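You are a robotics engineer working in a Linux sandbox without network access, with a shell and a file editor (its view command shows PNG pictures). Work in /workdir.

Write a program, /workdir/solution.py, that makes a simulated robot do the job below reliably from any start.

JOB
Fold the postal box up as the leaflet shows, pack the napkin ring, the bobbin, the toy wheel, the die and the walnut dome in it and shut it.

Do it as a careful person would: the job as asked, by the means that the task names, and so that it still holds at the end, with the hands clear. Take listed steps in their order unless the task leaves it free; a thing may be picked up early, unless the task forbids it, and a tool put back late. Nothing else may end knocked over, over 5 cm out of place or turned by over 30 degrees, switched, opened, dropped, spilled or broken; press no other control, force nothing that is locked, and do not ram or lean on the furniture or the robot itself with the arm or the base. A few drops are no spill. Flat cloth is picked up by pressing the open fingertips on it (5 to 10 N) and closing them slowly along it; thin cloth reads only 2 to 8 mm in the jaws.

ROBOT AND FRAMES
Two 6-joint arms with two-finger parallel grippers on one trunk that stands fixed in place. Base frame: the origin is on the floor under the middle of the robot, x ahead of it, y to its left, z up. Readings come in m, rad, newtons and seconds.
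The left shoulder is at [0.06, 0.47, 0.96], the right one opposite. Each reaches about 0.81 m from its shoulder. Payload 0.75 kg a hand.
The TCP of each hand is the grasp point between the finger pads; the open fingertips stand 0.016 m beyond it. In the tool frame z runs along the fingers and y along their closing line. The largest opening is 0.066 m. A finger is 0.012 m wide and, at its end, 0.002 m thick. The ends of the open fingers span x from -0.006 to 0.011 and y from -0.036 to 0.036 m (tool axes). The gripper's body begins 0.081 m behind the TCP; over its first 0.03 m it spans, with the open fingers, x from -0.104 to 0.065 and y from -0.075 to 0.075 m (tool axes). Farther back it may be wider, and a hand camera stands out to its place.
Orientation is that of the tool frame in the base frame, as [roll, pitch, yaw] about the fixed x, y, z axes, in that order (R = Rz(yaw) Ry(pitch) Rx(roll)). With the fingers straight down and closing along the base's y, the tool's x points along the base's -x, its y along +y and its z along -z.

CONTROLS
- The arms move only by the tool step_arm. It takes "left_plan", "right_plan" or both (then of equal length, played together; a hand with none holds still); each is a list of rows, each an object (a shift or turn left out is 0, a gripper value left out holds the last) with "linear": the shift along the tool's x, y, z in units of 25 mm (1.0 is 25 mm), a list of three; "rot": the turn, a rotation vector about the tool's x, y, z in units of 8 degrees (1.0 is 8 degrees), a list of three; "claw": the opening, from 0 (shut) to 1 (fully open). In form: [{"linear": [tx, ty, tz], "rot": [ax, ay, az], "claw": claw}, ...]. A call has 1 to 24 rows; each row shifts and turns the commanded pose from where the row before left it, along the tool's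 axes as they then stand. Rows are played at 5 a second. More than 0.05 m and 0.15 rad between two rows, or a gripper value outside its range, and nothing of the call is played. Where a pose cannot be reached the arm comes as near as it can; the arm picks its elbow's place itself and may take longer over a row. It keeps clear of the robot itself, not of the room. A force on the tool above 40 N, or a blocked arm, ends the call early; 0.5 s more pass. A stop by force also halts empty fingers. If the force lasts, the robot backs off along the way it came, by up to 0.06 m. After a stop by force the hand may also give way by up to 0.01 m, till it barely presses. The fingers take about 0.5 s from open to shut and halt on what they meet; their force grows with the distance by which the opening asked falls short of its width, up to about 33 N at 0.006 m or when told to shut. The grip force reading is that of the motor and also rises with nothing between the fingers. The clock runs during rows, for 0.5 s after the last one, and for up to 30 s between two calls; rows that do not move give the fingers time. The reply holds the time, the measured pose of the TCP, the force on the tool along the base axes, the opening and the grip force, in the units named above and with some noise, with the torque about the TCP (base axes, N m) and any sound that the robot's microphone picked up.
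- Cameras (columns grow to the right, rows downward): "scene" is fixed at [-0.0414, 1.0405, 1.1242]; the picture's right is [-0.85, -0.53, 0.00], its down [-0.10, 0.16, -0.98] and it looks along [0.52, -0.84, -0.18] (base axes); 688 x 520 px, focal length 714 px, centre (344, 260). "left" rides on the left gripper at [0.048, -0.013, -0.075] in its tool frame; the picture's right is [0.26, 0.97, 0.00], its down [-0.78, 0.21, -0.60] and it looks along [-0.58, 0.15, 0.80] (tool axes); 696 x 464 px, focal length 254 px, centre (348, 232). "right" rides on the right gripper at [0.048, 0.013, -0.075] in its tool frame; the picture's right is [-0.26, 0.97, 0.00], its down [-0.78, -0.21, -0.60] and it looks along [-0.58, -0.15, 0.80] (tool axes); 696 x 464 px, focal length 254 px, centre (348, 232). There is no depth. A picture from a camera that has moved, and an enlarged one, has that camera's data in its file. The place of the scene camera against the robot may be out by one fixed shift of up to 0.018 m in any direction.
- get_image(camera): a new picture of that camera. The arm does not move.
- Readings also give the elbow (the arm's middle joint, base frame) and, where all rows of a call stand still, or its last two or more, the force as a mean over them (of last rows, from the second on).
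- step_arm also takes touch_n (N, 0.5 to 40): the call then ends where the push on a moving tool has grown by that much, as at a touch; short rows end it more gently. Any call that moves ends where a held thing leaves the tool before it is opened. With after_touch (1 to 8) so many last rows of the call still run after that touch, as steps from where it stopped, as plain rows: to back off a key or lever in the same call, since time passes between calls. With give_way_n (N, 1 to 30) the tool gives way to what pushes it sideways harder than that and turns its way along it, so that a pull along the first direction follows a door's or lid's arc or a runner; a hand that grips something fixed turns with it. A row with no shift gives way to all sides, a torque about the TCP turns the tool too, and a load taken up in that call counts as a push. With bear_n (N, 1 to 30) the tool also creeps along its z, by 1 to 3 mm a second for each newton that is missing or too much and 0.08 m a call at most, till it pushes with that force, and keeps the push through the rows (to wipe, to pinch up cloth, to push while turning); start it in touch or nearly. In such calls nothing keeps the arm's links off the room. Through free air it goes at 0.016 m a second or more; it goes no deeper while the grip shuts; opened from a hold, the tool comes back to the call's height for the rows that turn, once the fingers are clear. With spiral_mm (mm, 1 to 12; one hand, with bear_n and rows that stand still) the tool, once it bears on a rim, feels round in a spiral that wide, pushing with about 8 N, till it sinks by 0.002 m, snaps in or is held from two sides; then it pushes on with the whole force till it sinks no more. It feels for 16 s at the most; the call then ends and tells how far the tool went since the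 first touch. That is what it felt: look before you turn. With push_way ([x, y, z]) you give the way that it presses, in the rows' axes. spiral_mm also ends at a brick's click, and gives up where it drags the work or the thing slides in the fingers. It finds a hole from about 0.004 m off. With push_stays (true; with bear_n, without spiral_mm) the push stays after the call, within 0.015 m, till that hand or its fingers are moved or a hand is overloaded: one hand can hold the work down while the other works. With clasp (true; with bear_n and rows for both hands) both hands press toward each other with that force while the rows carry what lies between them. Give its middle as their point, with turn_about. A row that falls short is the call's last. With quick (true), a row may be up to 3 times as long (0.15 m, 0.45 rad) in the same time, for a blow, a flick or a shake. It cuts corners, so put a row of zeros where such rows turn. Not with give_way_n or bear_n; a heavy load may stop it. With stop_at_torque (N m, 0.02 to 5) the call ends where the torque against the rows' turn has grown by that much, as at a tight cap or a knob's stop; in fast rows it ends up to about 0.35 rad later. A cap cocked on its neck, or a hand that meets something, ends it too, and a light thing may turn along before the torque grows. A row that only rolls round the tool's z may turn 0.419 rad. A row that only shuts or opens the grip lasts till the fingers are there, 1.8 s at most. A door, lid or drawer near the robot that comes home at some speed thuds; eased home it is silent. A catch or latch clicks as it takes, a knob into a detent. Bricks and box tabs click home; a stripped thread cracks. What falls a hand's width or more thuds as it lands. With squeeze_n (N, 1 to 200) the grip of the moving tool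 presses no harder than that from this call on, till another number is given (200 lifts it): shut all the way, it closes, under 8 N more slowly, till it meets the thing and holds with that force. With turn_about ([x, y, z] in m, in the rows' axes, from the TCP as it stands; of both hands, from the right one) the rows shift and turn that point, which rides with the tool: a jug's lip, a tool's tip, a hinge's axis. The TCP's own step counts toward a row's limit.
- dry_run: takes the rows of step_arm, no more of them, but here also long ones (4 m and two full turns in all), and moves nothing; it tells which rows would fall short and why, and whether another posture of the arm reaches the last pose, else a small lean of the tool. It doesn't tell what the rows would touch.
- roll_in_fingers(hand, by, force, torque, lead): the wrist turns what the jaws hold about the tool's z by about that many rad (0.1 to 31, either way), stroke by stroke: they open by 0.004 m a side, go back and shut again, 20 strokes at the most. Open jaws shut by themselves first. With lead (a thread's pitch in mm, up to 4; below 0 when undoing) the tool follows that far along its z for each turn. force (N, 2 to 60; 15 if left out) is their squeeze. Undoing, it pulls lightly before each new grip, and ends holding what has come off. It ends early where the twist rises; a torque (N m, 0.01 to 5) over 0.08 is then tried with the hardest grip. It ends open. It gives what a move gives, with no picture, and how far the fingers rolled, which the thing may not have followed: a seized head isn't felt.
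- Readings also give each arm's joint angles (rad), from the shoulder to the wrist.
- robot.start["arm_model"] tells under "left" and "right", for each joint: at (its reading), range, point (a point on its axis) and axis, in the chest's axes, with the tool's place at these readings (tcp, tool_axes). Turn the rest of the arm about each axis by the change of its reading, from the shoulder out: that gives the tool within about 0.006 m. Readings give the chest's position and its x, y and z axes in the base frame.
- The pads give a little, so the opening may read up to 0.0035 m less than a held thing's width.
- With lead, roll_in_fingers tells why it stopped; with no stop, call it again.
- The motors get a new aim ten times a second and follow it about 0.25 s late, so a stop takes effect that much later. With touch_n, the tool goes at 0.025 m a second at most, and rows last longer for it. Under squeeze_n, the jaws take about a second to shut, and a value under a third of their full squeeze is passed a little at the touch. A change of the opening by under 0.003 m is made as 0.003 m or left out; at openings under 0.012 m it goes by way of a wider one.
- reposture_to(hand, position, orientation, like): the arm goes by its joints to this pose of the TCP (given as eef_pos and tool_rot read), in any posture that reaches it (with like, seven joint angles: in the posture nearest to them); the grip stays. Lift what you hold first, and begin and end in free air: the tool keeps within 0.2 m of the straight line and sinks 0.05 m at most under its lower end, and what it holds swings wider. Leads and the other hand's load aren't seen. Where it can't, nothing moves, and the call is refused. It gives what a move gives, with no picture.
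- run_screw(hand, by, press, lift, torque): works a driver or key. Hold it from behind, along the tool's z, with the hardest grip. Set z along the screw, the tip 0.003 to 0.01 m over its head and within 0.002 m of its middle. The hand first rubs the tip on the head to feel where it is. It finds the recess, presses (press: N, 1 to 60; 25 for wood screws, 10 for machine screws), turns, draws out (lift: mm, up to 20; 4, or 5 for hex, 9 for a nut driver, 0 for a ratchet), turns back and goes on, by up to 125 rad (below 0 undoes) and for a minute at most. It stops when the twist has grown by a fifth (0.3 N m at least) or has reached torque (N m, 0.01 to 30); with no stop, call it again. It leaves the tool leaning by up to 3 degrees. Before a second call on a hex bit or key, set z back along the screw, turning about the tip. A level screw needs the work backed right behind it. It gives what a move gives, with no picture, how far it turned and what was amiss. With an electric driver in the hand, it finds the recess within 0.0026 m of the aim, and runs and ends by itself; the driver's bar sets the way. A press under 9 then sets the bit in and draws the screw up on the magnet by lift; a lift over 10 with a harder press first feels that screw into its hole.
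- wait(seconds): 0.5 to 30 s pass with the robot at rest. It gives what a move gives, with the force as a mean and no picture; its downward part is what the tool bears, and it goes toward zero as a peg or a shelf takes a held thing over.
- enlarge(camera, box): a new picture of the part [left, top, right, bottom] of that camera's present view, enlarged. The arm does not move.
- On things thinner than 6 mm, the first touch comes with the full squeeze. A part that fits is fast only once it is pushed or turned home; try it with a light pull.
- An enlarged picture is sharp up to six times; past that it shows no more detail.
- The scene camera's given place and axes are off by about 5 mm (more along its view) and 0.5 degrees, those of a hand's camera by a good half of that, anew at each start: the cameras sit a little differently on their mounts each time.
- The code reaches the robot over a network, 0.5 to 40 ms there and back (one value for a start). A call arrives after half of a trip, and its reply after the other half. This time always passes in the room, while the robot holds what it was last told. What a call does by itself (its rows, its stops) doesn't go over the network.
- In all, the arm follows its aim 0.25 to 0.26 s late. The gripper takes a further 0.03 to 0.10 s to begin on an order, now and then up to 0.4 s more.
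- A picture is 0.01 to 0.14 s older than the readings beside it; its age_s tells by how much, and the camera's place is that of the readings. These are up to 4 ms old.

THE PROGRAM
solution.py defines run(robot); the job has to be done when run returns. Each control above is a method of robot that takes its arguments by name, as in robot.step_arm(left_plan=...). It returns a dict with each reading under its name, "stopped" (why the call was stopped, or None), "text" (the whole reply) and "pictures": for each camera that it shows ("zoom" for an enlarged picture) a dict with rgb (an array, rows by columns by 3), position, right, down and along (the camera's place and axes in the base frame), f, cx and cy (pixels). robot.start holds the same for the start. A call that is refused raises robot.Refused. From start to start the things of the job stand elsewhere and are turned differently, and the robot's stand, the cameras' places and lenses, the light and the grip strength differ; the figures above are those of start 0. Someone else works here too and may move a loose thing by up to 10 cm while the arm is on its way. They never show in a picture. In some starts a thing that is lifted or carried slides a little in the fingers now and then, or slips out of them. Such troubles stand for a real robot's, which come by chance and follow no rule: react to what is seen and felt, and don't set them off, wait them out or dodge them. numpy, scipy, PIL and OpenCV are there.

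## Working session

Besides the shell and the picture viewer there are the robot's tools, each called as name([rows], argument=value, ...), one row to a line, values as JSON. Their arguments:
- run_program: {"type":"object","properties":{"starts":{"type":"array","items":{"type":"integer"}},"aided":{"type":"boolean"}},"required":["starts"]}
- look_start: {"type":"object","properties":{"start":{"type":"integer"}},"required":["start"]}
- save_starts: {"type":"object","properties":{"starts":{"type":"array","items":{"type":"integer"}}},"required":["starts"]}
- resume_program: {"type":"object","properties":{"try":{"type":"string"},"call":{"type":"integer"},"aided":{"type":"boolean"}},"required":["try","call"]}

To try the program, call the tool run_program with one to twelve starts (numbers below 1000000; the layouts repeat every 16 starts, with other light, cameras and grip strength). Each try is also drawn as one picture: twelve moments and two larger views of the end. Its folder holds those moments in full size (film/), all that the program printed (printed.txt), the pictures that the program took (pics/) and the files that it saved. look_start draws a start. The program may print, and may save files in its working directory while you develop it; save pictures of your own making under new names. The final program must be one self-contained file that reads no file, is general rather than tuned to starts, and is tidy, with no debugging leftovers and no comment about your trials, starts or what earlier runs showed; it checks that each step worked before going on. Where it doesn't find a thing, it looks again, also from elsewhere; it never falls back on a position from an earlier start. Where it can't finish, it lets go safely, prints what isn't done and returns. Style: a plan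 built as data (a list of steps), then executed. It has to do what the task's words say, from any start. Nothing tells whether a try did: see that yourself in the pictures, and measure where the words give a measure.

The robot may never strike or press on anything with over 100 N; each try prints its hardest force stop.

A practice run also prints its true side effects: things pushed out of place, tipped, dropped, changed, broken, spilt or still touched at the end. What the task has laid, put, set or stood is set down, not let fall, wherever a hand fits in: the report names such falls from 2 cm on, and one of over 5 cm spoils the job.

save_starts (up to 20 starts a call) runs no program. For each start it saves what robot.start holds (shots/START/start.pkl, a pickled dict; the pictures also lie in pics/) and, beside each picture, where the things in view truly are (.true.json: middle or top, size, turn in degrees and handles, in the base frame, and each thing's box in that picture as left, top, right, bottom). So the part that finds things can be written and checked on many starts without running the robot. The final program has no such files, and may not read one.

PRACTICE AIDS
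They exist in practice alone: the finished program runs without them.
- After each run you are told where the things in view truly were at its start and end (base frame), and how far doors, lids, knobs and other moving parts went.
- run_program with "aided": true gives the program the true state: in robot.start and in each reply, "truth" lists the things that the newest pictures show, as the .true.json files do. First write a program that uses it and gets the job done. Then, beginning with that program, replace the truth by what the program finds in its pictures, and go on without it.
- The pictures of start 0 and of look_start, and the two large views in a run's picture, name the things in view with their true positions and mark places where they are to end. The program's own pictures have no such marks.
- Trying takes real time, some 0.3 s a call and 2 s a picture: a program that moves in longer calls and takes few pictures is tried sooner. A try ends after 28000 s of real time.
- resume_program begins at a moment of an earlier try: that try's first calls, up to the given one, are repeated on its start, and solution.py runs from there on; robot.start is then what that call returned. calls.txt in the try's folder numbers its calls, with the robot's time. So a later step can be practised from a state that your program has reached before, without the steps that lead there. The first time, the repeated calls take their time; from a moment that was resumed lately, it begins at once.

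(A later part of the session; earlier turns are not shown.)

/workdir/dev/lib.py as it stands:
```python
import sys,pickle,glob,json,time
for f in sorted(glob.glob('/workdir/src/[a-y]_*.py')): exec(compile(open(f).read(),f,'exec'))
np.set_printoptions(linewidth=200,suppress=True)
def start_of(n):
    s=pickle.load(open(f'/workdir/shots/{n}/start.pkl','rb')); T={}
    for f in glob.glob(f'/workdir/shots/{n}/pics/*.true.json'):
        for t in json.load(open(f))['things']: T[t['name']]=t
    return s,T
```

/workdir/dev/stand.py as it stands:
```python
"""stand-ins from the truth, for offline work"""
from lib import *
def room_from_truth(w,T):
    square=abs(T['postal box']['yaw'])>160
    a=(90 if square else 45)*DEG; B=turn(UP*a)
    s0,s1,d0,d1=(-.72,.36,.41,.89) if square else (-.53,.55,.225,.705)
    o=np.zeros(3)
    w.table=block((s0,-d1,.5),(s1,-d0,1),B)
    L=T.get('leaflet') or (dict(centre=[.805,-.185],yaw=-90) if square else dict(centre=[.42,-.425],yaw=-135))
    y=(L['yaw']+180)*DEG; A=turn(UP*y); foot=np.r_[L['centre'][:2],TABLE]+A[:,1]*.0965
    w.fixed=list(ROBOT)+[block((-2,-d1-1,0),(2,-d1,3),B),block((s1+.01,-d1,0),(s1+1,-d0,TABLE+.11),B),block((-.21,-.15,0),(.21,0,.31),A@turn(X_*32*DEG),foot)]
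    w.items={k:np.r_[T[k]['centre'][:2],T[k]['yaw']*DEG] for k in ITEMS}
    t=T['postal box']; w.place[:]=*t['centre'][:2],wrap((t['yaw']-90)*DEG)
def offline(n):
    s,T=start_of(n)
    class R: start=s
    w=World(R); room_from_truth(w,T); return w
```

```bash
cd /workdir; cat src/f_world.py src/g_survey.py dev/rig.py
```

```text
# ---------------------------------------------------------------- what the robot knows

LOCAL = np.r_[[0.7 * MM] * 3, [0.2 * DEG] * 3]                  # pose error that changes from place to place
ARM_ERRORS = np.r_[np.array([0.3, 0.6, 0.8, 1, 1.8, 3.5]) * DEG, [1 * MM] * 3, [2.5 * MM] * 3, LOCAL]
HANDS = ("left", "right")
SIGHT = unit([-0.13, 0, 1])                                     # where a hand camera sees clear of the fingers
ITEMS = {"napkin ring": (42, 28), "bobbin": (34, 32), "toy wheel": (41, 20), "die": (30, 30),
         "walnut dome": (40, 28)}                               # width and height, mm


def box_frame(place):
    """Origin and axes of the box frame for a place (x, y, heading), or for many."""
    x, y, heading = np.moveaxis(np.asarray(place, float), -1, 0)
    c, s, zero = np.cos(heading), np.sin(heading), 0 * x
    B = np.stack([np.stack(row, -1) for row in ((c, -s, zero), (s, c, zero), (zero, zero, zero + 1))], -2)
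    return np.stack([x, y, zero + TABLE + HALF], -1), B


def item_solid(name, at, floor=TABLE):
    width, height = np.array(ITEMS[name]) * MM
    radius = width / 2 * (1.35 if name == "die" else 1)
    return block((-radius, -radius, 0), (radius, radius, height), origin=np.r_[at[:2], floor], corner=radius)


class World:
    """The arms, the box and the things round it; one filter follows the arms' errors and the box's place."""

    def __init__(self, robot):
        self.robot = robot
        self.x = np.zeros(39)
        self.P = np.diag(np.r_[ARM_ERRORS, ARM_ERRORS, 0, 0, 0] ** 2)
        self.arms = {hand: Arm(robot, hand, self.x[18 * k:18 * k + 18]) for k, hand in enumerate(HANDS)}
        self.angles = dict.fromkeys(NAMES[1:], 0.0)
        self.table = None                                       # the top as a solid
        self.fixed = list(ROBOT)                                # solids to keep clear of
        self.items = {}                                         # x, y and turn of each thing that lies on the table
        self.packed = {}                                        # the same of each that lies in the box
        self.slots = {}                                         # where each is to lie there, box frame

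    @property
    def place(self):
        return self.x[36:]

    def to_base(self, pose):
        t, B = box_frame(self.place)
        return (t + B @ pose[0], B @ pose[1], *pose[2:])

    def to_box(self, pose):
        t, B = box_frame(self.place)
        return ((pose[0] - t) @ B, B.T @ pose[1], *pose[2:])

    def point_in_box(self, at):
        t, B = box_frame(self.place)
        return (at - t) @ B

    def disturbed(self, shift=5 * MM, spin=2 * DEG):
        """The box may have moved by about so much."""
        self.P[36:, 36:] += np.diag([shift, shift, spin]) ** 2

    def shift(self, place):
        """The box, and what is in it, has gone to another place."""
        local = {name: self.point_in_box(np.r_[at[:2], 0]) for name, at in self.packed.items()}
        self.place[:] = place
        for name, at in local.items():
            self.packed[name][:2] = self.to_base((at, np.eye(3)))[0][:2]

    def camera(self, hand):
        arm = self.arms[hand]
        p, R = arm.pose()
        return p + R @ arm.mount[0], R @ arm.mount[1]

    def picture(self, hand):
        return self.robot.get_image(camera=hand)["pictures"][hand]

    def fit(self, hand, view, free=(), reaches=(24, 16, 10, 6, 4, 3), spread=8 * DEG):
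        """Fit the card's edges in a hand's picture. Gives the fit and what the filter needs to take it in."""
        arm, k = self.arms[hand], 18 * HANDS.index(hand)
        keep, arm.travel, near = np.exp(-arm.travel / 0.7), 0.0, slice(k + 12, k + 18)
        self.x[near] *= keep
        self.P[near] *= keep
        self.P[:, near] *= keep
        self.P[near, near] += np.diag(LOCAL ** 2) * (1 - keep ** 2)
        (p, R), (t, B), c = arm.pose(), box_frame(self.place), self.camera(hand)[0]
        H, lever = np.zeros((6, 39)), np.eye(6)
        lever[:3, 3:] = -skew(c - p)
        H[:, k:k + 6], H[:, near] = lever @ forward(hand, arm.q)[2], lever
        H[:3, k + 6:k + 9], H[:3, k + 9:k + 12] = R, np.eye(3)
        H[0, 36] = H[1, 37] = H[5, 38] = -1
        H[:3, 38] = -cross(UP, c - t)
        H = np.vstack([B.T @ H[:3], B.T @ H[3:]])
        prior = np.eye(6 + len(free)) * spread ** 2
        prior[:6, :6] = S = H @ self.P @ H.T + np.diag([0.2 * MM] * 3 + [0.05 * DEG] * 3) ** 2
        fit = view.fit(*self.to_box(self.camera(hand)), self.angles, free, prior, reaches)
        return fit and dict(fit, gain=self.P @ H.T @ np.linalg.inv(S), prior=S)

    def take_in(self, fit):
        self.x += fit["gain"] @ fit["x"][:6]
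        self.P -= fit["gain"] @ (fit["prior"] - fit["cov"][:6, :6]) @ fit["gain"].T
        self.angles = fit["angles"]

    # ---- moves in free air

    def obstacles(self, hand, but=None, arms=True, thick=4 * MM):
        """All solids that this arm has to keep clear of."""
        t, B = box_frame(self.place)
        solids = self.fixed + [(t + B @ c, B @ R, half, 0) for c, R, half, _ in panel_solids(self.angles, thick)]
        solids += [item_solid(name, at) for name, at in {**self.items, **self.packed}.items() if name != but]
        if arms:
            other = self.arms[HANDS[hand == "left"]]
            solids += [block(at - 0.035, at + 0.035) for at in link_points(other.hand, other.q, *other.pose())]
            solids += hand_solids(*other.pose(), other.width)
        return solids

    def gaps(self, hand, p, R, opening):
        """How far the arm stays from everything at each of these tool poses."""
        solids = self.obstacles(hand)
        pts = np.concatenate([placed(BODY, p, R), fingers_at(p, R, opening)], -2)
        links = link_points(hand, np.nan_to_num(self.arms[hand].joints_for(p, R)), p, R)
        return np.minimum(np.minimum(distance(pts, solids), pts[..., 2] - TABLE).min(-1),
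                          distance(links, solids).min(-1) - 0.035)

    def travel(self, hand, pose):
        """Bring a hand to a pose (p, R, opening) of the base frame, over whatever stands between."""
        arm = self.arms[hand]
        start, end = arm.goal, arm.joints_for(*pose[:2])
        if np.isnan(end).any():
            raise Failed(f"out of the {hand} arm's reach")
        best = None
        for up in (0, 0.12, 0.25, 0.4, 0.6, 0.85):
            for back in (0, 0.35, 0.7)[:3 if up else 1]:
                lift = up * np.array([0, -1, back, 0, 0.3 * back, 0])
                corners = np.array([start, start + lift, end + lift, end])
                qs = np.vstack([np.linspace(a, b, int(np.abs(b - a).max() / 0.06) + 2)
                                for a, b in zip(corners, corners[1:])])
                p, R = (np.array(part) for part in zip(*map(arm.pose, qs)))
                gaps = self.gaps(hand, p, R, max(arm.width, pose[2]))
                ends = np.minimum(gaps[0] + 0.3 * np.linalg.norm(p - p[0], axis=1),
                                  gaps[-1] + 0.3 * np.linalg.norm(p - p[-1], axis=1))
                short = (np.minimum(ends - 3 * MM, 35 * MM) - gaps).max()
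                if best is None or short < best[0] - 2 * MM:
                    best = short, gaps.min() - min(gaps[0], gaps[-1], 0), corners[1:]
            if best[0] <= 0:
                break
        if best[1] < -2 * MM:
            raise Failed(f"the {hand} arm has no free way")
        arm.swing(best[2], pose[2])

    def ferry(self, hand, name, pose, height):
        """Carry a thing level to a pose, round the raised lid and whatever else stands higher."""
        arm, solids = self.arms[hand], self.obstacles(hand, name)
        (p0, R0), (p1, R1) = arm.pose(arm.goal), pose
        spin = wrap(np.arctan2(*(R1 @ R0.T)[1::-1, 0]))
        tip0, tip1, ts = p0 + R0 @ TIP, p1 + R1 @ TIP, np.linspace(0, 1, 25)[:, None]
        tip0[2], side, best = tip1[2], cross(UP, unit(tip1 - tip0 + 1e-6)), (-9, None)
        for bulge, whole in product((0, 0.06, -0.06, 0.12, -0.12, 0.2, -0.2), (0, -np.sign(spin))):
            tips = tip0 + (tip1 - tip0) * ts + side * bulge * np.sin(np.pi * ts)
            R = box_frame(ts * UP * (spin + 2 * np.pi * whole))[1] @ R0
            p = tips - R @ TIP
            q = arm.joints_for(p, R)
            if joint_margin(q) > -0.05 and np.abs(q[-1] - arm.joints_for(p1, R1)).max() < 0.1:
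                load = tips * [1, 1, 0] + UP * (TABLE + height + 0.024)
                gap = min(distance(placed(BODY, p, R), solids).min() - 0.012, distance(load, solids).min() - 0.024,
                          distance(fingers_at(p, R, arm.width), solids).min() - 0.005)
                score = min(gap, 0.004) - 0.01 * abs(bulge) - 0.002 * abs(whole)
                best = max(best, (score, list(zip(p, R))), key=lambda option: option[0])
        if best[0] < -0.008:
            raise Failed(f"there is no way to carry the {name}")
        arm.move(best[1][:1] + best[1][2::2], step=25 * MM, spin=8 * DEG, free=True)

    def rest(self, hand):
        """Draw an arm back over the robot's deck."""
        pose = tool_at(np.r_[shoulder(hand)[:2] + (0.22, 0), 1.08], -UP, Y_, 0, OPEN)
        if np.linalg.norm(self.arms[hand].pose()[0] - pose[0]) > 0.03:
            self.travel(hand, pose)

    def vantages(self, hand, target, reach, tilts, lowest=0.0):
        """Tool poses from which a hand's camera sees a point from so far, with how far the joints have to go."""
        arm = self.arms[hand]
        sights = [leaning(tilt * DEG, level(side * DEG)) for tilt in tilts for side in range(0, 360, 30 if tilt else 360)]
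        clear = axes(SIGHT, arm.mount[1][:, 0]).T
        R = np.array([axes(sight, level(yaw * DEG)) @ clear for sight in sights for yaw in range(0, 360, 20)])
        p = target - reach * R @ SIGHT - R @ arm.mount[0]
        q = arm.joints_for(p, R)
        far = (np.abs(q - arm.goal) * [1, 1, 1, 0.5, 0.5, 0.5]).max(1)
        i = np.flatnonzero((joint_margin(q[:, None]) > 0.08) & (p[:, 2] > lowest))
        i = i[self.gaps(hand, p[i], R[i], OPEN) > 0.025] if len(i) else i
        return [((p[k], R[k], OPEN), far[k]) for k in i[np.argsort(far[i])]]

    # ---- looking at the box

    def look(self, hand, free=()):
        """Check and refine the box's place from where the hand is."""
        view = View(self.picture(hand))
        fit = self.fit(hand, view, free, spread=3 * DEG)
        seen(self, hand, fit, free)
        if fit and fit["good"].mean() > 0.55:
            self.take_in(fit)

    def inspect(self, hand, free=()):
        """Look at the box from where its edges tell most about its place and these panels' angles."""
        arm, frames, options = self.arms[hand], panel_frames(self.angles), []
        pts = place_edges(frames, UP, np.isin(EDGE_PANEL, CARRIED[free[-1]] if free else range(8)))[0]
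        target = self.to_base((pts.mean(0) * 0.8, np.eye(3)))[0]
        for reach in (0.24, 0.32):
            near = self.vantages(hand, target, reach, (0, 18, 36, 52), TABLE + 0.11)[:90]
            for pose, far in near[:10] + near[10::3]:
                camera = self.to_box((pose[0] + pose[1] @ arm.mount[0], pose[1] @ arm.mount[1]))
                options.append((arm.view.doubt(*camera, self.angles, free) + 0.8 * far, pose))
        if not options:
            raise Failed(f"the {hand} hand can't see the box")
        self.travel(hand, min(options, key=lambda option: option[0])[1])
        measure(self, hand, free, min(option[0] for option in options))


# ---------------------------------------------------------------- finding the box and the table

CELL = 4 * MM
GRID = np.stack([*np.meshgrid(np.arange(-0.1, 1.1, CELL), np.arange(-0.9, 0.9, CELL), indexing="ij")], -1)
GRID = np.dstack([GRID, np.full(GRID.shape[:2], TABLE)])


def on_table(view, c, R, image):
    """An image as it lies on the table's plane, and which cells of it the picture shows."""
    px, depth = project(view.pic, c, R, GRID)
    mx, my = px.astype("f4").transpose(2, 0, 1)
    hidden = cv2.remap(view.robot, mx, my, cv2.INTER_NEAREST, borderValue=1)
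    return cv2.remap(image, mx, my, cv2.INTER_LINEAR), (hidden == 0) & (depth > 0.02)


def card_map(view, c, R):
    """1 where the table's plane shows card, -1 where it shows something cold, 0 where nothing is known."""
    warmth, seen = on_table(view, c, R, view.warmth)
    return np.clip(warmth / 0.06, -1, 1) * seen


def search_box(evidence, angles, eye, near, headings, span):
    """The place of the box whose outline, as seen from the eye, best fits a card map; with a score up to 1."""
    best, frames, half = (-1, near), panel_frames(angles), 100
    allowed = np.linalg.norm(GRID[..., :2] - near[:2], axis=2) <= span
    padded = cv2.copyMakeBorder(evidence.astype("f4"), *[half] * 4, cv2.BORDER_CONSTANT)
    rows, columns = (np.flatnonzero(allowed.any(k)) for k in (1, 0))
    window = np.s_[rows[0]:rows[-1] + 1, columns[0]:columns[-1] + 1]
    padded = padded[rows[0]:rows[-1] + 1 + 2 * half, columns[0]:columns[-1] + 1 + 2 * half]
    for heading in headings:
        t, B = box_frame([*near[:2], heading])
        mask = np.zeros((2 * half + 1,) * 2, "u1")
        for name, (R, at) in frames.items():
            pts = (PANELS[name]["poly"] @ R[:, :2].T + at) @ B.T + t
            pts = eye + (pts - eye) * ((eye[2] - TABLE) / np.maximum(eye[2] - pts[:, 2], 0.02))[:, None]
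            cv2.fillPoly(mask, [np.round(((pts - t)[:, 1::-1] / CELL + half) * 8).astype("i4")], 1, shift=3)
        ring = cv2.dilate(mask, cv2.getStructuringElement(cv2.MORPH_ELLIPSE, (11, 11))) - mask
        pattern = (mask / mask.sum() - ring / max(ring.sum(), 1)).astype("f4") / 2
        score = np.where(allowed[window], cv2.matchTemplate(padded, pattern, cv2.TM_CCORR), -1)
        if score.max() > best[0]:
            best = score.max(), np.r_[GRID[window].reshape(-1, 3)[score.argmax(), :2], heading]
    return best
from lib import *
import lib, traceback
from stand import room_from_truth
class Counted:
    """counts the robot's calls so that a try can be resumed at a mark"""
    def __init__(s,robot,n=0): s.r=robot; s.n=n; s.start=robot.start; s.Refused=robot.Refused; s.truth={}; s.clock=0
    def __getattr__(s,k):
        if k.startswith('_'): raise AttributeError(k)
        def call(**o):
            s.n+=1; r=getattr(s.r,k)(**o); s.clock=r.get('clock',s.clock)
            if r.get('pictures'): s.truth={t['name']:t for t in r.get('truth',[])}; TRUE.update(s.truth)
            for l in r['text'].split('\n'):
                if re.search('(?i)sound|microphone|click|thud|crack',l): print('   SOUND',s.n,l[:100])
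            if k=='step_arm' and 'w' in OPT:
                h='left' if 'left_plan' in o else 'right'; a=OPT['w'].arms[h]
                LOG.append(dict(n=s.n,h=h,aim=inverse(h,*a.command),goal=a.goal.copy(),sense=a.sense.copy(),bias=a.bias.copy(),trim=a.trim.copy(),boost=a.boost,rows=len(o[h+'_plan']),r={k:v for k,v in r.items() if k.startswith(h) or k in('stopped','clock')},by=sys._getframe(2).f_code.co_name))
            if r.get('stopped'): print('   STOP',s.n,r['stopped'][:120])
            return r
        return call
LOG=[]; LAST={}; SHOTS=[]; TRUE={}; OPT=dict(level=1,sync=True,scene=False)
def tell(w):
    d={k[11:]:round(t['now']) for k,t in w.robot.truth.items() if 'now' in t}
    for k,t in w.robot.truth.items():
        if k=='postal box': d['box']=(*t['centre'][:2],(t['yaw']-90)%360,t['tilt'])
        if k in ITEMS: d[k]=(*t['centre'],t['tilt'])
    def differs(a,b): return a!=b if np.isscalar(a) or np.isscalar(b) else (np.abs(np.subtract(a,b))>([.0025,.0025,1.5 if a[2]>1 else .002,1.5])).any()
    ch={k:v for k,v in d.items() if differs(LAST.get(k,0),v)}; LAST.update(ch)
    if ch: print('   T',w.robot.n,str(ch).replace("'",''))
_picture=World.picture
def picture(w,hand):
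    pic=_picture(w,hand); n=w.robot.n
    cv2.imwrite(f'p{n:04d}.png',pic['rgb'][...,::-1]); a=w.arms[hand]
    SHOTS.append(dict(n=n,hand=hand,pic={k:v for k,v in pic.items() if k!='rgb'},cam=w.camera(hand),x=w.x.copy(),P=w.P.copy(),angles=dict(w.angles),q=a.q.copy(),width=a.width,mount=a.mount,travel=a.travel,truth=dict(TRUE),shown=list(w.robot.truth),tag=sys._getframe(1).f_code.co_name,step=OPT.get('step'),items=pickle.loads(pickle.dumps((w.items,w.packed)))))
    tell(w); return pic
World.picture=picture
def true_angles(w): return {**w.angles,**{k[11:]:t['now']*DEG for k,t in TRUE.items() if 'now' in t and k[11:] in PANELS}}
def true_place(): t=TRUE['postal box']; return np.r_[t['centre'][:2],wrap((t['yaw']-90)*DEG)]
def scene_shot(w):
    pic=OPT['scenepic']; c,R=stated_camera(pic); t,B=box_frame(w.place)
    px,d=project(pic,c,R,t+B@(-.04,0,.06)); h=pic['f']*.17/d
    box=[int(max(0,px[0]-h*1.3)),int(max(0,px[1]-h)),int(min(688,px[0]+h*1.3)),int(min(520,px[1]+h))]
    z=w.robot.enlarge(camera='scene',box=box)['pictures']['zoom']; cv2.imwrite(f's{w.robot.n:04d}.png',z['rgb'][...,::-1]); tell(w)
def note(w,arm,tag,level=1):
    if w is None: print('     ',tag,arm.force.round()); return
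    t=[(w.point_in_box(arm.tip(f))/MM).round(1) for f in (1,-1)]; g=arm.pose(arm.goal); p=arm.pose()
    B=box_frame(w.place)[1]
    print(f'  {w.robot.n} {tag}: {arm.hand[0]} tips {t[0]} {t[1]} lag {((g[0]-p[0])@B/MM).round(1)} F {(arm.force@B).round()} w {arm.width/MM:.1f}/{arm.opening/MM:.1f} sq {arm.squeeze:.0f}'.replace('  ',' ').replace('  ',' '))
    if level>1 and OPT['level']>1:
        if OPT['scene']: scene_shot(w)
        else: w.picture(arm.hand)
def report(w,route):
    B=w.table[1]; f=lambda pl:f'{(pl[:2]@B[:2,:2]*[1,-1]).round(3)} {pl[2]/DEG:.0f}'
    pl,ways,ch,_,c=route[0]; way=chosen(ways,ch)
    print(f'  route from {f(w.place)} ->',f(pl) if (pl!=w.place).any() else 'here',way.hand,f'cost {way.cost:.2f} score {1.3-c**(1/3):.2f}',{k:v for k,v in way.__dict__.items() if k in('most','flip','tilt','grip','top','figures')},(way.jaws.flip,way.jaws.lean) if hasattr(way,'jaws') else '')
def seen(w,hand,fit,free):
    if fit is None: print('  look: no fit'); return
    ta=true_angles(w); x=w.x+fit['gain']@fit['x'][:6]; e=x[36:]-true_place()
    print(f"  {w.robot.n} look {hand[0]} n {len(fit['good'])} good {fit['good'].mean():.2f} dx {(fit['x'][:3]/MM).round(1)} err {(e[:2]/MM).round(1)} {wrap(e[2])/DEG:.1f}",{k:(round(fit['angles'][k]/DEG),round(ta[k]/DEG)) for k in free} or '')
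def measure(w,hand,free,doubt):
    view=View(w.picture(hand)); SHOTS[-1]['free']=list(free); w.angles=true_angles(w)
    if np.linalg.norm((true_place()-w.place)[:2])>.015: print('  SYNC place'); w.shift(true_place())
    fit=w.fit(hand,view,free); print(f'  doubt {doubt:.1f}',end=''); seen(w,hand,fit,free)
    if fit and fit['good'].mean()>.55: w.take_in(fit)
    w.angles=true_angles(w)
def spot(w,hand,name):
    w.picture(hand); SHOTS[-1]['name']=name; t=TRUE[name]; w.items[name]=np.r_[t['centre'][:2]+(w.place-true_place())[:2],t['yaw']*DEG]
def lost(w,name,at): print('LOST',name,at); raise SystemExit
def find_box(w):
    w.robot.get_image(camera='scene'); w.angles=true_angles(w); w.shift(true_place()); w.disturbed(); OPT['fails']=OPT.get('fails',0)+1
    if OPT['fails']>OPT.get('maxfails',2): raise SystemExit
    w.inspect('right')
World.spot=spot; World.lost=lost; World.find_box=find_box
lib.note=note; lib.report=report; lib.seen=seen; lib.measure=measure
def state(w,k):
    d={k:v for k,v in w.__dict__.items() if k not in('robot','arms')}
    return pickle.dumps((d,{h:{k:v for k,v in a.__dict__.items() if k not in('robot','errors','view')} for h,a in w.arms.items()},LAST,TRUE,k))
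def mark(w,k,extra=''):
    open(f'mark{w.robot.n}.pkl','wb').write(state(w,k)); print('MARK',w.robot.n,f'{w.robot.clock:.0f}s {time.time()-OPT["t0"]:.0f}s  [{k}]',extra); done()
def begin(robot,run=None,call=0,**opt):
    sys.stdout=open('out.txt','w',buffering=1); OPT.update(opt,t0=time.time())
    w=World(Counted(robot,call)); k=0; OPT['w']=w
    if run:
        d,arms,last,true,k=pickle.load(open(glob.glob(f'/workdir/runs/{run}*/mark{call}.pkl')[0],'rb'))
        w.x[:]=d.pop('x'); w.__dict__.update(d); LAST.update(last); TRUE.update(true)
        for h,a in w.arms.items(): a.__dict__.update(arms[h])
        pics=pickle.load(open(glob.glob(f'/workdir/runs/{run}*/pics.pkl')[0],'rb'))
    else: pics=robot.start['pictures']; TRUE.update({t['name']:t for t in robot.start.get('truth',[])})
    pickle.dump(pics,open('pics.pkl','wb')); OPT['scenepic']=pics['scene']
    for h,a in w.arms.items(): a.view=View(pics[h])
    return w,k
def truth_survey(w):
    pics=w.robot.start['pictures']
    for h,a in w.arms.items(): a.mount,g=fit_mount(pics[h],h,a.width); print(h,g)
    room_from_truth(w,TRUE); w.disturbed(.005,.02); w.rest('left'); w.inspect('right'); w.rest('right'); w.inspect('left')
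def go(w,k0,k1=99,levels={},plan=None):
    plan=plan or make_plan(); P=Planner(w)
    try:
        for k in range(k0,min(k1,len(plan))):
            OPT['step']=k; OPT['level']=levels.get(k,1); mark(w,k,plan[k].what); carry_out(w,P,plan[k:])
        mark(w,k+1,'end')
    except (Exception,SystemExit): traceback.print_exc(file=sys.stdout,limit=-3,chain=False)
    finally: done()
def done(): pickle.dump(SHOTS,open('shots.pkl','wb')); pickle.dump(LOG,open('log.pkl','wb'))
```

```bash
cd /workdir; cat src/i_fold.py src/m_run.py
```

```text
# ---------------------------------------------------------------- folding a panel with one hand
# One fingertip pins the card beside the crease while the other takes the panel's edge up and over.
# Figures here are in mm and degrees.

LEVERS = {"side": 43, "wing": 35, "flap": 34, "inner wall": 43.5, "front wall": 45}


def sin(degrees):
    return np.sin(degrees * DEG)


def cos(degrees):
    return np.cos(degrees * DEG)


def bend(angles, name):
    """How far a panel is folded. The inner wall's two creases count as one."""
    return (angles[name] + (name == "inner wall") * angles["wall top"]) / DEG


def bent(angles, name, degrees):
    if name == "inner wall":
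        return {**angles, name: degrees * DEG / 2, "wall top": degrees * DEG / 2}
    return {**angles, name: degrees * DEG}


def springs_back(name, peak):
    """The angle that a panel comes to rest at after being folded so far."""
    return 0.585 * (peak - (28 if name == "inner wall" else 14)) + 3


def jaw_gap(length, angle, pin, tilt):
    """The opening at which the outer finger touches the panel, the inner tip being so far from the crease."""
    along, normal = np.array([cos(angle), sin(angle)]), np.array([sin(angle), -cos(angle)])
    pts = np.r_[np.linspace(0, length, 200)[:, None] * along + 1.5 * normal, [length * along - 1.5 * normal]]
    across, up = ((pts - (-pin, 1.5)) @ [[cos(tilt), -sin(tilt)], [sin(tilt), cos(tilt)]]).T
    return np.max((across - np.tan(5.5 * DEG) * up)[up >= 0], initial=0)


def following(length, pin, start, first_tilt, tilt):
    """The panel's angle while its edge keeps its place on the tilting finger."""
    up = length * sin(start - first_tilt) + pin * (sin(tilt) - sin(first_tilt))
    return tilt + np.arcsin(np.clip(up / length, -1, 1)) / DEG


def prying(length, pin, start, first_tilt, most):
    """The tilts that lift the edge till closing the fingers can take over."""
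    tilts = [first_tilt]
    while tilts[-1] < most and (len(tilts) < 3 or following(length, pin, start, first_tilt, tilts[-1]) - tilts[-1] < 38):
        tilts.append(min(most, tilts[-1] + min(1 + 0.25 * (tilts[-1] - first_tilt), 3)))
    return tilts[1:]


def rolling(length, pin, tilt, angle, end, most):
    """Pairs of tilt and panel angle that roll the panel over."""
    def on_arc(a):
        return np.arctan2(0.6 * length * sin(a), pin + 0.6 * length * cos(a)) / DEG

    top = min(most, on_arc(np.arange(90, 180)).max())
    angles = np.linspace(angle, end, int(max((top - tilt) / 3.5, (end - angle) / 7)) + 2)[1:]
    ramp = tilt + (top - tilt) * np.minimum((angles - angle) / max(min(end, top + 65) - angle, 25), 1)
    return np.column_stack([np.where(angles > 125, np.minimum(ramp, on_arc(angles)), ramp), angles])


class Jaws:
    """Poses of a hand that closes across a crease. Places are given outwards and upwards from the crease."""

    def __init__(self, name, angles, along, flip, lean):
        two = name == "inner wall"
        at, self.out, self.up, self.axis = crease("wall top" if two else name, angles)
        self.at = at + (self.axis * along + self.out * 3.5 * two) * MM
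        self.flip, self.lean = flip, lean

    def inner(self, tilt, opening, out, up=None):
        T = turn(self.axis * tilt * DEG)
        R = axes(T @ -self.up, self.flip * (T @ self.out)) @ turn(Y_ * self.lean * DEG)
        up = (1.5 + max(0, 2 * sin(tilt)) if up is None else up) + 4.8 * abs(sin(self.lean))
        return self.at + (self.out * out + self.up * up) * MM - R @ (TIP - Y_ * self.flip * opening * MM / 2), R, opening * MM

    def outer(self, tilt, opening, out, up=-1.5):
        return self.inner(tilt, opening, out - opening * cos(tilt), up - opening * sin(tilt))

    def tip(self, world, arm, finger):
        """Where the inner (-1) or outer (1) fingertip is."""
        at = (world.point_in_box(arm.tip(finger * self.flip)) - self.at) / MM
        return at @ self.out, at @ self.up - 4.8 * abs(sin(self.lean))


class Fold:
    """One stroke, repeated if need be, that leaves a panel resting at no less than an angle."""

    tries = 4

    def __init__(self, name, least, aim=None):
        self.name, self.least, self.aim = name, least, aim or least + 8
        self.length = next(length for kind, length in LEVERS.items() if kind in name)
        self.what = f"fold the {name} to {least} degrees"
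        self.extra = 0.0                                        # what the last stroke fell short by
        self.squeeze = 17 + (43 - min(self.length, 43)) / 4     # too little drops the edge, too much slides the card

    def done(self, world):
        return bend(world.angles, self.name) >= self.least

    def result(self, angles):
        return bent(angles, self.name, max(self.aim, bend(angles, self.name)))

    def reach(self, start):
        """Where the outer tip comes down, the opening, the first tilt and the angle that the stroke ends at."""
        out = self.length * cos(start) + 4 + 2 * sin(start) + 5 * (self.name == "front wall" and start < 10)
        opening = min(66, out + self.length + 2)
        end = 180 if opening - out > 0.85 * self.length else 135
        if self.least > 75:
            end = min(end, (self.aim + self.extra - springs_back(self.name, 0)) / 0.585 + 4)
        return out, opening, -np.arcsin(3 / opening) / DEG, end

    def ways(self, angles):
        start = bend(angles, self.name)
        out, opening, first, end = self.reach(start)
        pin, ways = opening - out, []
        others = panel_solids(angles, 8 * MM, [NAMES[k] for k in CARRIED[self.name]])
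        near = panel_solids(angles, 3 * MM, [NAMES[k] for k in CARRIED[self.name]] + ["wall top", "inner wall"])
        tilts = (27,) if self.name == "front wall" else (44, 39, 34) if start < 50 else (35, 30)
        places = (0,) if "wall" in self.name else (0, 25, -25)
        for most, along, flip, lean in product(tilts, places, (1, -1), (0, 10, -10, 20, -20, 30, -30)):
            jaws = Jaws(self.name, angles, along, flip, lean)
            last = 35 if self.name == "front wall" else min(end, most + 90)
            poses = [jaws.outer(first, opening, out, 60), jaws.outer(first, opening, out),
                     jaws.inner(most * 0.6, opening - 10, -pin), jaws.inner(most, jaw_gap(self.length, last, pin, most), -pin)]
            cost = (abs(lean) / 40) ** 2 + abs(along) / 250 + (tilts[0] - most) / 35
            way = Way(poses, cost, [jaws.at, jaws.at - jaws.out * pin * MM], jaws=jaws, most=most)
            if way.room(others, near) > 0:
                ways.append(way)
        return ways

    def do(self, world, way):
        arm, jaws, length = world.arms[way.hand], way.jaws, self.length
        out, opening, tilt, end = self.reach(bend(world.angles, self.name))
        world.travel(arm.hand, world.to_base(jaws.outer(tilt, opening, out, 60)))
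        world.look(arm.hand, [self.name])
        start = angle = bend(world.angles, self.name)
        if self.done(world):
            return
        out, opening, tilt, end = self.reach(start)
        landing = world.to_base((jaws.at + jaws.out * out * MM, np.eye(3)))[0]
        under = 4 * (start < 10 and distance(landing, [world.table]) > 14 * MM)     # beyond the table's edge
        tilt -= np.arcsin(under / opening) / DEG
        self.come_down(world, arm, jaws.outer(tilt, opening, out, -1.5 - under), -jaws.flip * (1 if under else 0.4))
        pin = -jaws.tip(world, arm, -1)[0]
        inner = -pin
        if start - tilt < 38:
            tilt, angle, inner = self.pry(world, arm, jaws, start, tilt, pin, way.most)
        if angle - tilt > 33 and self.name != "front wall":
            tilt, angle = self.roll(world, arm, jaws, tilt, angle, pin, inner, end, way.most)
        opening, inner = min(66, arm.width / MM + 8), jaws.tip(world, arm, -1)[0]
        arm.opening = arm.width + MM
        arm.press([world.to_base(jaws.inner(tilt, opening, inner))], 12, -jaws.flip)
        arm.move([world.to_base(jaws.inner(tilt, opening, inner, 10)), world.to_base(jaws.inner(0, 66, inner, 60))],
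                 step=10 * MM, spin=5 * DEG)
        world.angles = bent(world.angles, self.name, max(start, springs_back(self.name, angle)))
        world.disturbed()
        was = world.to_base((jaws.at, np.eye(3)))[0]
        world.inspect(arm.hand, [self.name])
        if angle < 45:
            self.squeeze += 3 if (world.point_in_box(was) - jaws.at) @ jaws.out < 3 * MM else -2
        if start > 50:
            self.extra = np.clip(self.extra + self.aim - bend(world.angles, self.name), 0, 12)

    @staticmethod
    def come_down(world, arm, pose, finger):
        pose = world.to_base(pose)
        arm.move([raised(pose, 12 * MM)], free=True)
        arm.settle(*raised(pose, 9 * MM)[:2], tries=1)
        arm.move([pose], step=3 * MM, rest=0)
        arm.bear(pose, 27, finger)
        note(world, arm, "down")

    def pry(self, world, arm, jaws, start, first, pin, most):
        """Pinch the edge lightly and tilt the hand about the inner tip."""
        def gap(t):
            return jaw_gap(self.length, following(self.length, pin, start, first, t), pin, t)

        squeeze, tilt = self.squeeze - 0.3 * (start - first), first
        arm.grip((gap(first) - 10) * MM, squeeze_n=squeeze)
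        for _ in range(3):
            if arm.squeeze < 0.6 * squeeze:
                arm.grip(arm.opening)
        inner, inwards = jaws.tip(world, arm, -1)[0], -box_frame(world.place)[1] @ jaws.out
        tilts = prying(self.length, pin, start, first, most)
        for part in np.array_split(tilts, max(1, len(tilts) // 3)):
            off = arm.width / MM - gap(tilt)
            shut = min(arm.opening, (gap(part[-1]) + off - 6) * MM)
            shut = arm.opening if arm.opening - shut < 0.1 * MM else min(shut, arm.opening - 3.1 * MM)
            arm.play([(arm.joints_for(*world.to_base(jaws.inner(t, gap(t) + off, inner))[:2]), shut, 28, -jaws.flip,
                       inwards * np.interp(t - first, (0, 3, 8, 28), (0, 6, 6, 4))) for t in part],
                     squeeze_n=max(4, squeeze - 0.5 * max(0, part.mean() - 8)))
            arm.adapt(28)
            tilt = part[-1]
            note(world, arm, f"pry {tilt:.0f} {gap(tilt) + off:.1f}", 2)
            if arm.width / MM - gap(tilt) - off < -4:
                break
        return tilt, following(self.length, pin, start, first, tilt), inner

    def roll(self, world, arm, jaws, tilt, angle, pin, inner, end, most):
        """Close the fingers to take the panel over, then let it come back slowly."""
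        def at(t, a, tight=1.5):
            gap = min(66, jaw_gap(self.length, a, pin, t))
            return *world.to_base(jaws.inner(t, gap - tight / 2, inner))[:2], max(gap - tight, 0) * MM

        angles = np.arange(angle, max(end, angle + 1))
        angle = angles[np.argmin([abs(jaw_gap(self.length, a, pin, tilt) - arm.width / MM) for a in angles])]
        arm.opening, path, passed = arm.width, rolling(self.length, pin, tilt, angle, max(end, angle + 1), most), []
        for part in np.array_split(path, (len(path) + 3) // 4):
            arm.press([at(*step) for step in part], 24, -jaws.flip, squeeze_n=12, spin=5 * DEG)
            passed += list(part)
            note(world, arm, f"roll {part[-1][0]:.0f} {part[-1][1]:.0f} {arm.opening / MM:.1f}", 2)
            if arm.width - arm.opening > 5 * MM:
                break
        peak, arm.opening = passed[-1][1], arm.width
        loose = max(max(t for t, _ in passed) + 35, springs_back(self.name, peak) + 8)
        back = [step for step in passed[::-1] if step[1] > loose][1::2]
        back.append((back[-1][0] if back else passed[-1][0], min(loose, peak)))
        arm.press([at(*step, 0) for step in back], 15, -jaws.flip, spin=6 * DEG, step=8 * MM)
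        return back[-1][0], peak


class Ear:
    """Take an ear by its faces and swing it in about its upright crease, far enough to stay."""

    tries = 3
    GRIP = 36, 25                                               # from the crease and from the base

    def __init__(self, name):
        self.name, self.side = name, name.split()[0] + " side"
        self.what = f"turn the {name} in"

    def done(self, world):
        return bend(world.angles, self.name) > 70

    def result(self, angles):
        return bent(angles, self.name, 80)

    def pose(self, flip, upright, side, angle, lift=0.0, pitch=0.0, opening=0.0):
        u, v = 1 if "front" in self.name else -1, 1 if "right" in self.name else -1
        E = panel_frames({self.side: upright * DEG, self.name: angle * DEG})[self.name][0]
        R = turn(unit(cross(E @ (u, 0, 0), UP)) * pitch * DEG) @ axes(E @ (0, -v, 0), flip * E[:, 2])
        E, t = panel_frames({self.side: side * DEG, self.name: angle * DEG})[self.name]
        at = E @ (u * (83.2 + self.GRIP[0]), v * (81.5 + self.GRIP[1]), 0) * MM + t
        return at - R @ TIP + UP * lift * MM, R, opening * MM

    def ways(self, angles):
        start, middle = bend(angles, self.name), PANELS[self.name]["at"] * [0.8, 0.65, 0]
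        return [Way([self.pose(flip, 90, 88, start, 45, 0, 30)]
                    + [self.pose(flip, 90, 88, a) for a in np.linspace(start, 163, 6)]
                    + [self.pose(flip, 90, 88, 92, 50, 0, 24)], 0, [middle], flip=flip) for flip in (1, -1)]

    def do(self, world, way):
        arm = world.arms[way.hand]

        def at(*figures):
            return world.to_base(self.pose(way.flip, side + 4, *figures))

        rest, start = bend(world.angles, self.side), bend(world.angles, self.name)
        side = np.clip(rest, 83, 87)
        world.travel(arm.hand, at(rest, start, 45, 0, 30))
        world.look(arm.hand, [self.side, self.name])
        if self.done(world):
            return
        rest, start = bend(world.angles, self.side), bend(world.angles, self.name)
        arm.move([at(rest, start, 22, -4.5, 30)], free=True)
        arm.move([at(rest, start, 0, -4.5, 30)], free=True)
        arm.grip(0, squeeze_n=200)
        note(world, arm, "grip")
        if not 0.8 * MM < arm.width < 4.5 * MM:
            raise Failed("the ear is not in the fingers")
        arm.move([at(side, start + 4, 6, 4.5)], rest=0)
        arm.move([at(side, start + a, 6, 4.5 + 0.075 * a) for a in (12, 20, 28, 36, 44)],
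                 spin=8.3 * DEG, step=0.03, rest=0)
        there = [at(side, a, np.interp(a, (44, 100), (6, 3)), np.interp(a, (44, 100), (7.8, 3.6)))
                 for a in np.linspace(start + 44, 163, 16)[1:]]
        arm.move(there, spin=8.3 * DEG, step=12 * MM, rest=0)
        note(world, arm, "over", 2)
        arm.move([at(side, a, 3, 2.7) for a in np.linspace(163, 92, 10)[1:]], spin=8.3 * DEG, step=10 * MM, rest=0)
        arm.move([at(side, 92, 2, 0, 24)])
        arm.move([at(side, 92, 50, 0, 24)], step=12 * MM)
        world.angles = self.result(world.angles)
        world.disturbed(10 * MM, 4 * DEG)
        world.inspect(arm.hand, [self.side, self.name])


# ---------------------------------------------------------------- the job

def make_plan():
    plan = [Fold(f"{side} side", *angles) for side in ("right", "left") for angles in ((24, 30), (55, 68), (84, 89))]
    plan += [Ear(f"{side} {end} ear") for end in ("front", "back") for side in ("right", "left")]
    plan += [Fold("inner wall", 16, 21), Fold("inner wall", 52, 62), Fold("front wall", 13, 19), Lock()]
    plan += [Fold(name, *angles) for name, last in (("right lid wing", (88, 94)), ("left lid wing", (88, 94)),
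                                                    ("lid flap", (94, 99))) for angles in ((50, 68), last)]
    return plan + [Lift(), Swing(shut=False), *map(Pack, ITEMS), Swing(shut=True)]


def let_go(world):
    """After a mishap: take the weight off, open the fingers and lift the hands clear."""
    for arm in world.arms.values():
        try:
            p, R = arm.pose()
            if arm.tip()[2] < TABLE + 0.1 or arm.width < 0.03:
                arm.grip(min(OPEN, arm.width + 0.014), squeeze_n=200)
                arm.move([(p + UP * 0.02, R), (p + UP * 0.08, R)], step=12 * MM)
        except (Failed, world.robot.Refused) as trouble:
            print(f"While letting go: {trouble}.")


def carry_out(world, planner, steps):
    """Do the first of these steps, and try again till the pictures show it done."""
    step = steps[0]
    for _ in range(step.tries):
        if step.done(world):
            return
        try:
            way = planner.prepare(steps)
            if not way.role:
                world.rest(HANDS[way.hand == "left"])
            step.do(world, way, *[planner] * isinstance(step, Pack))
        except (Failed, world.robot.Refused) as trouble:
            print(f"Trying to {step.what}: {trouble}.")
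            let_go(world)
            world.find_box()
    if not step.done(world):
        raise Failed(f"could not {step.what}")
```

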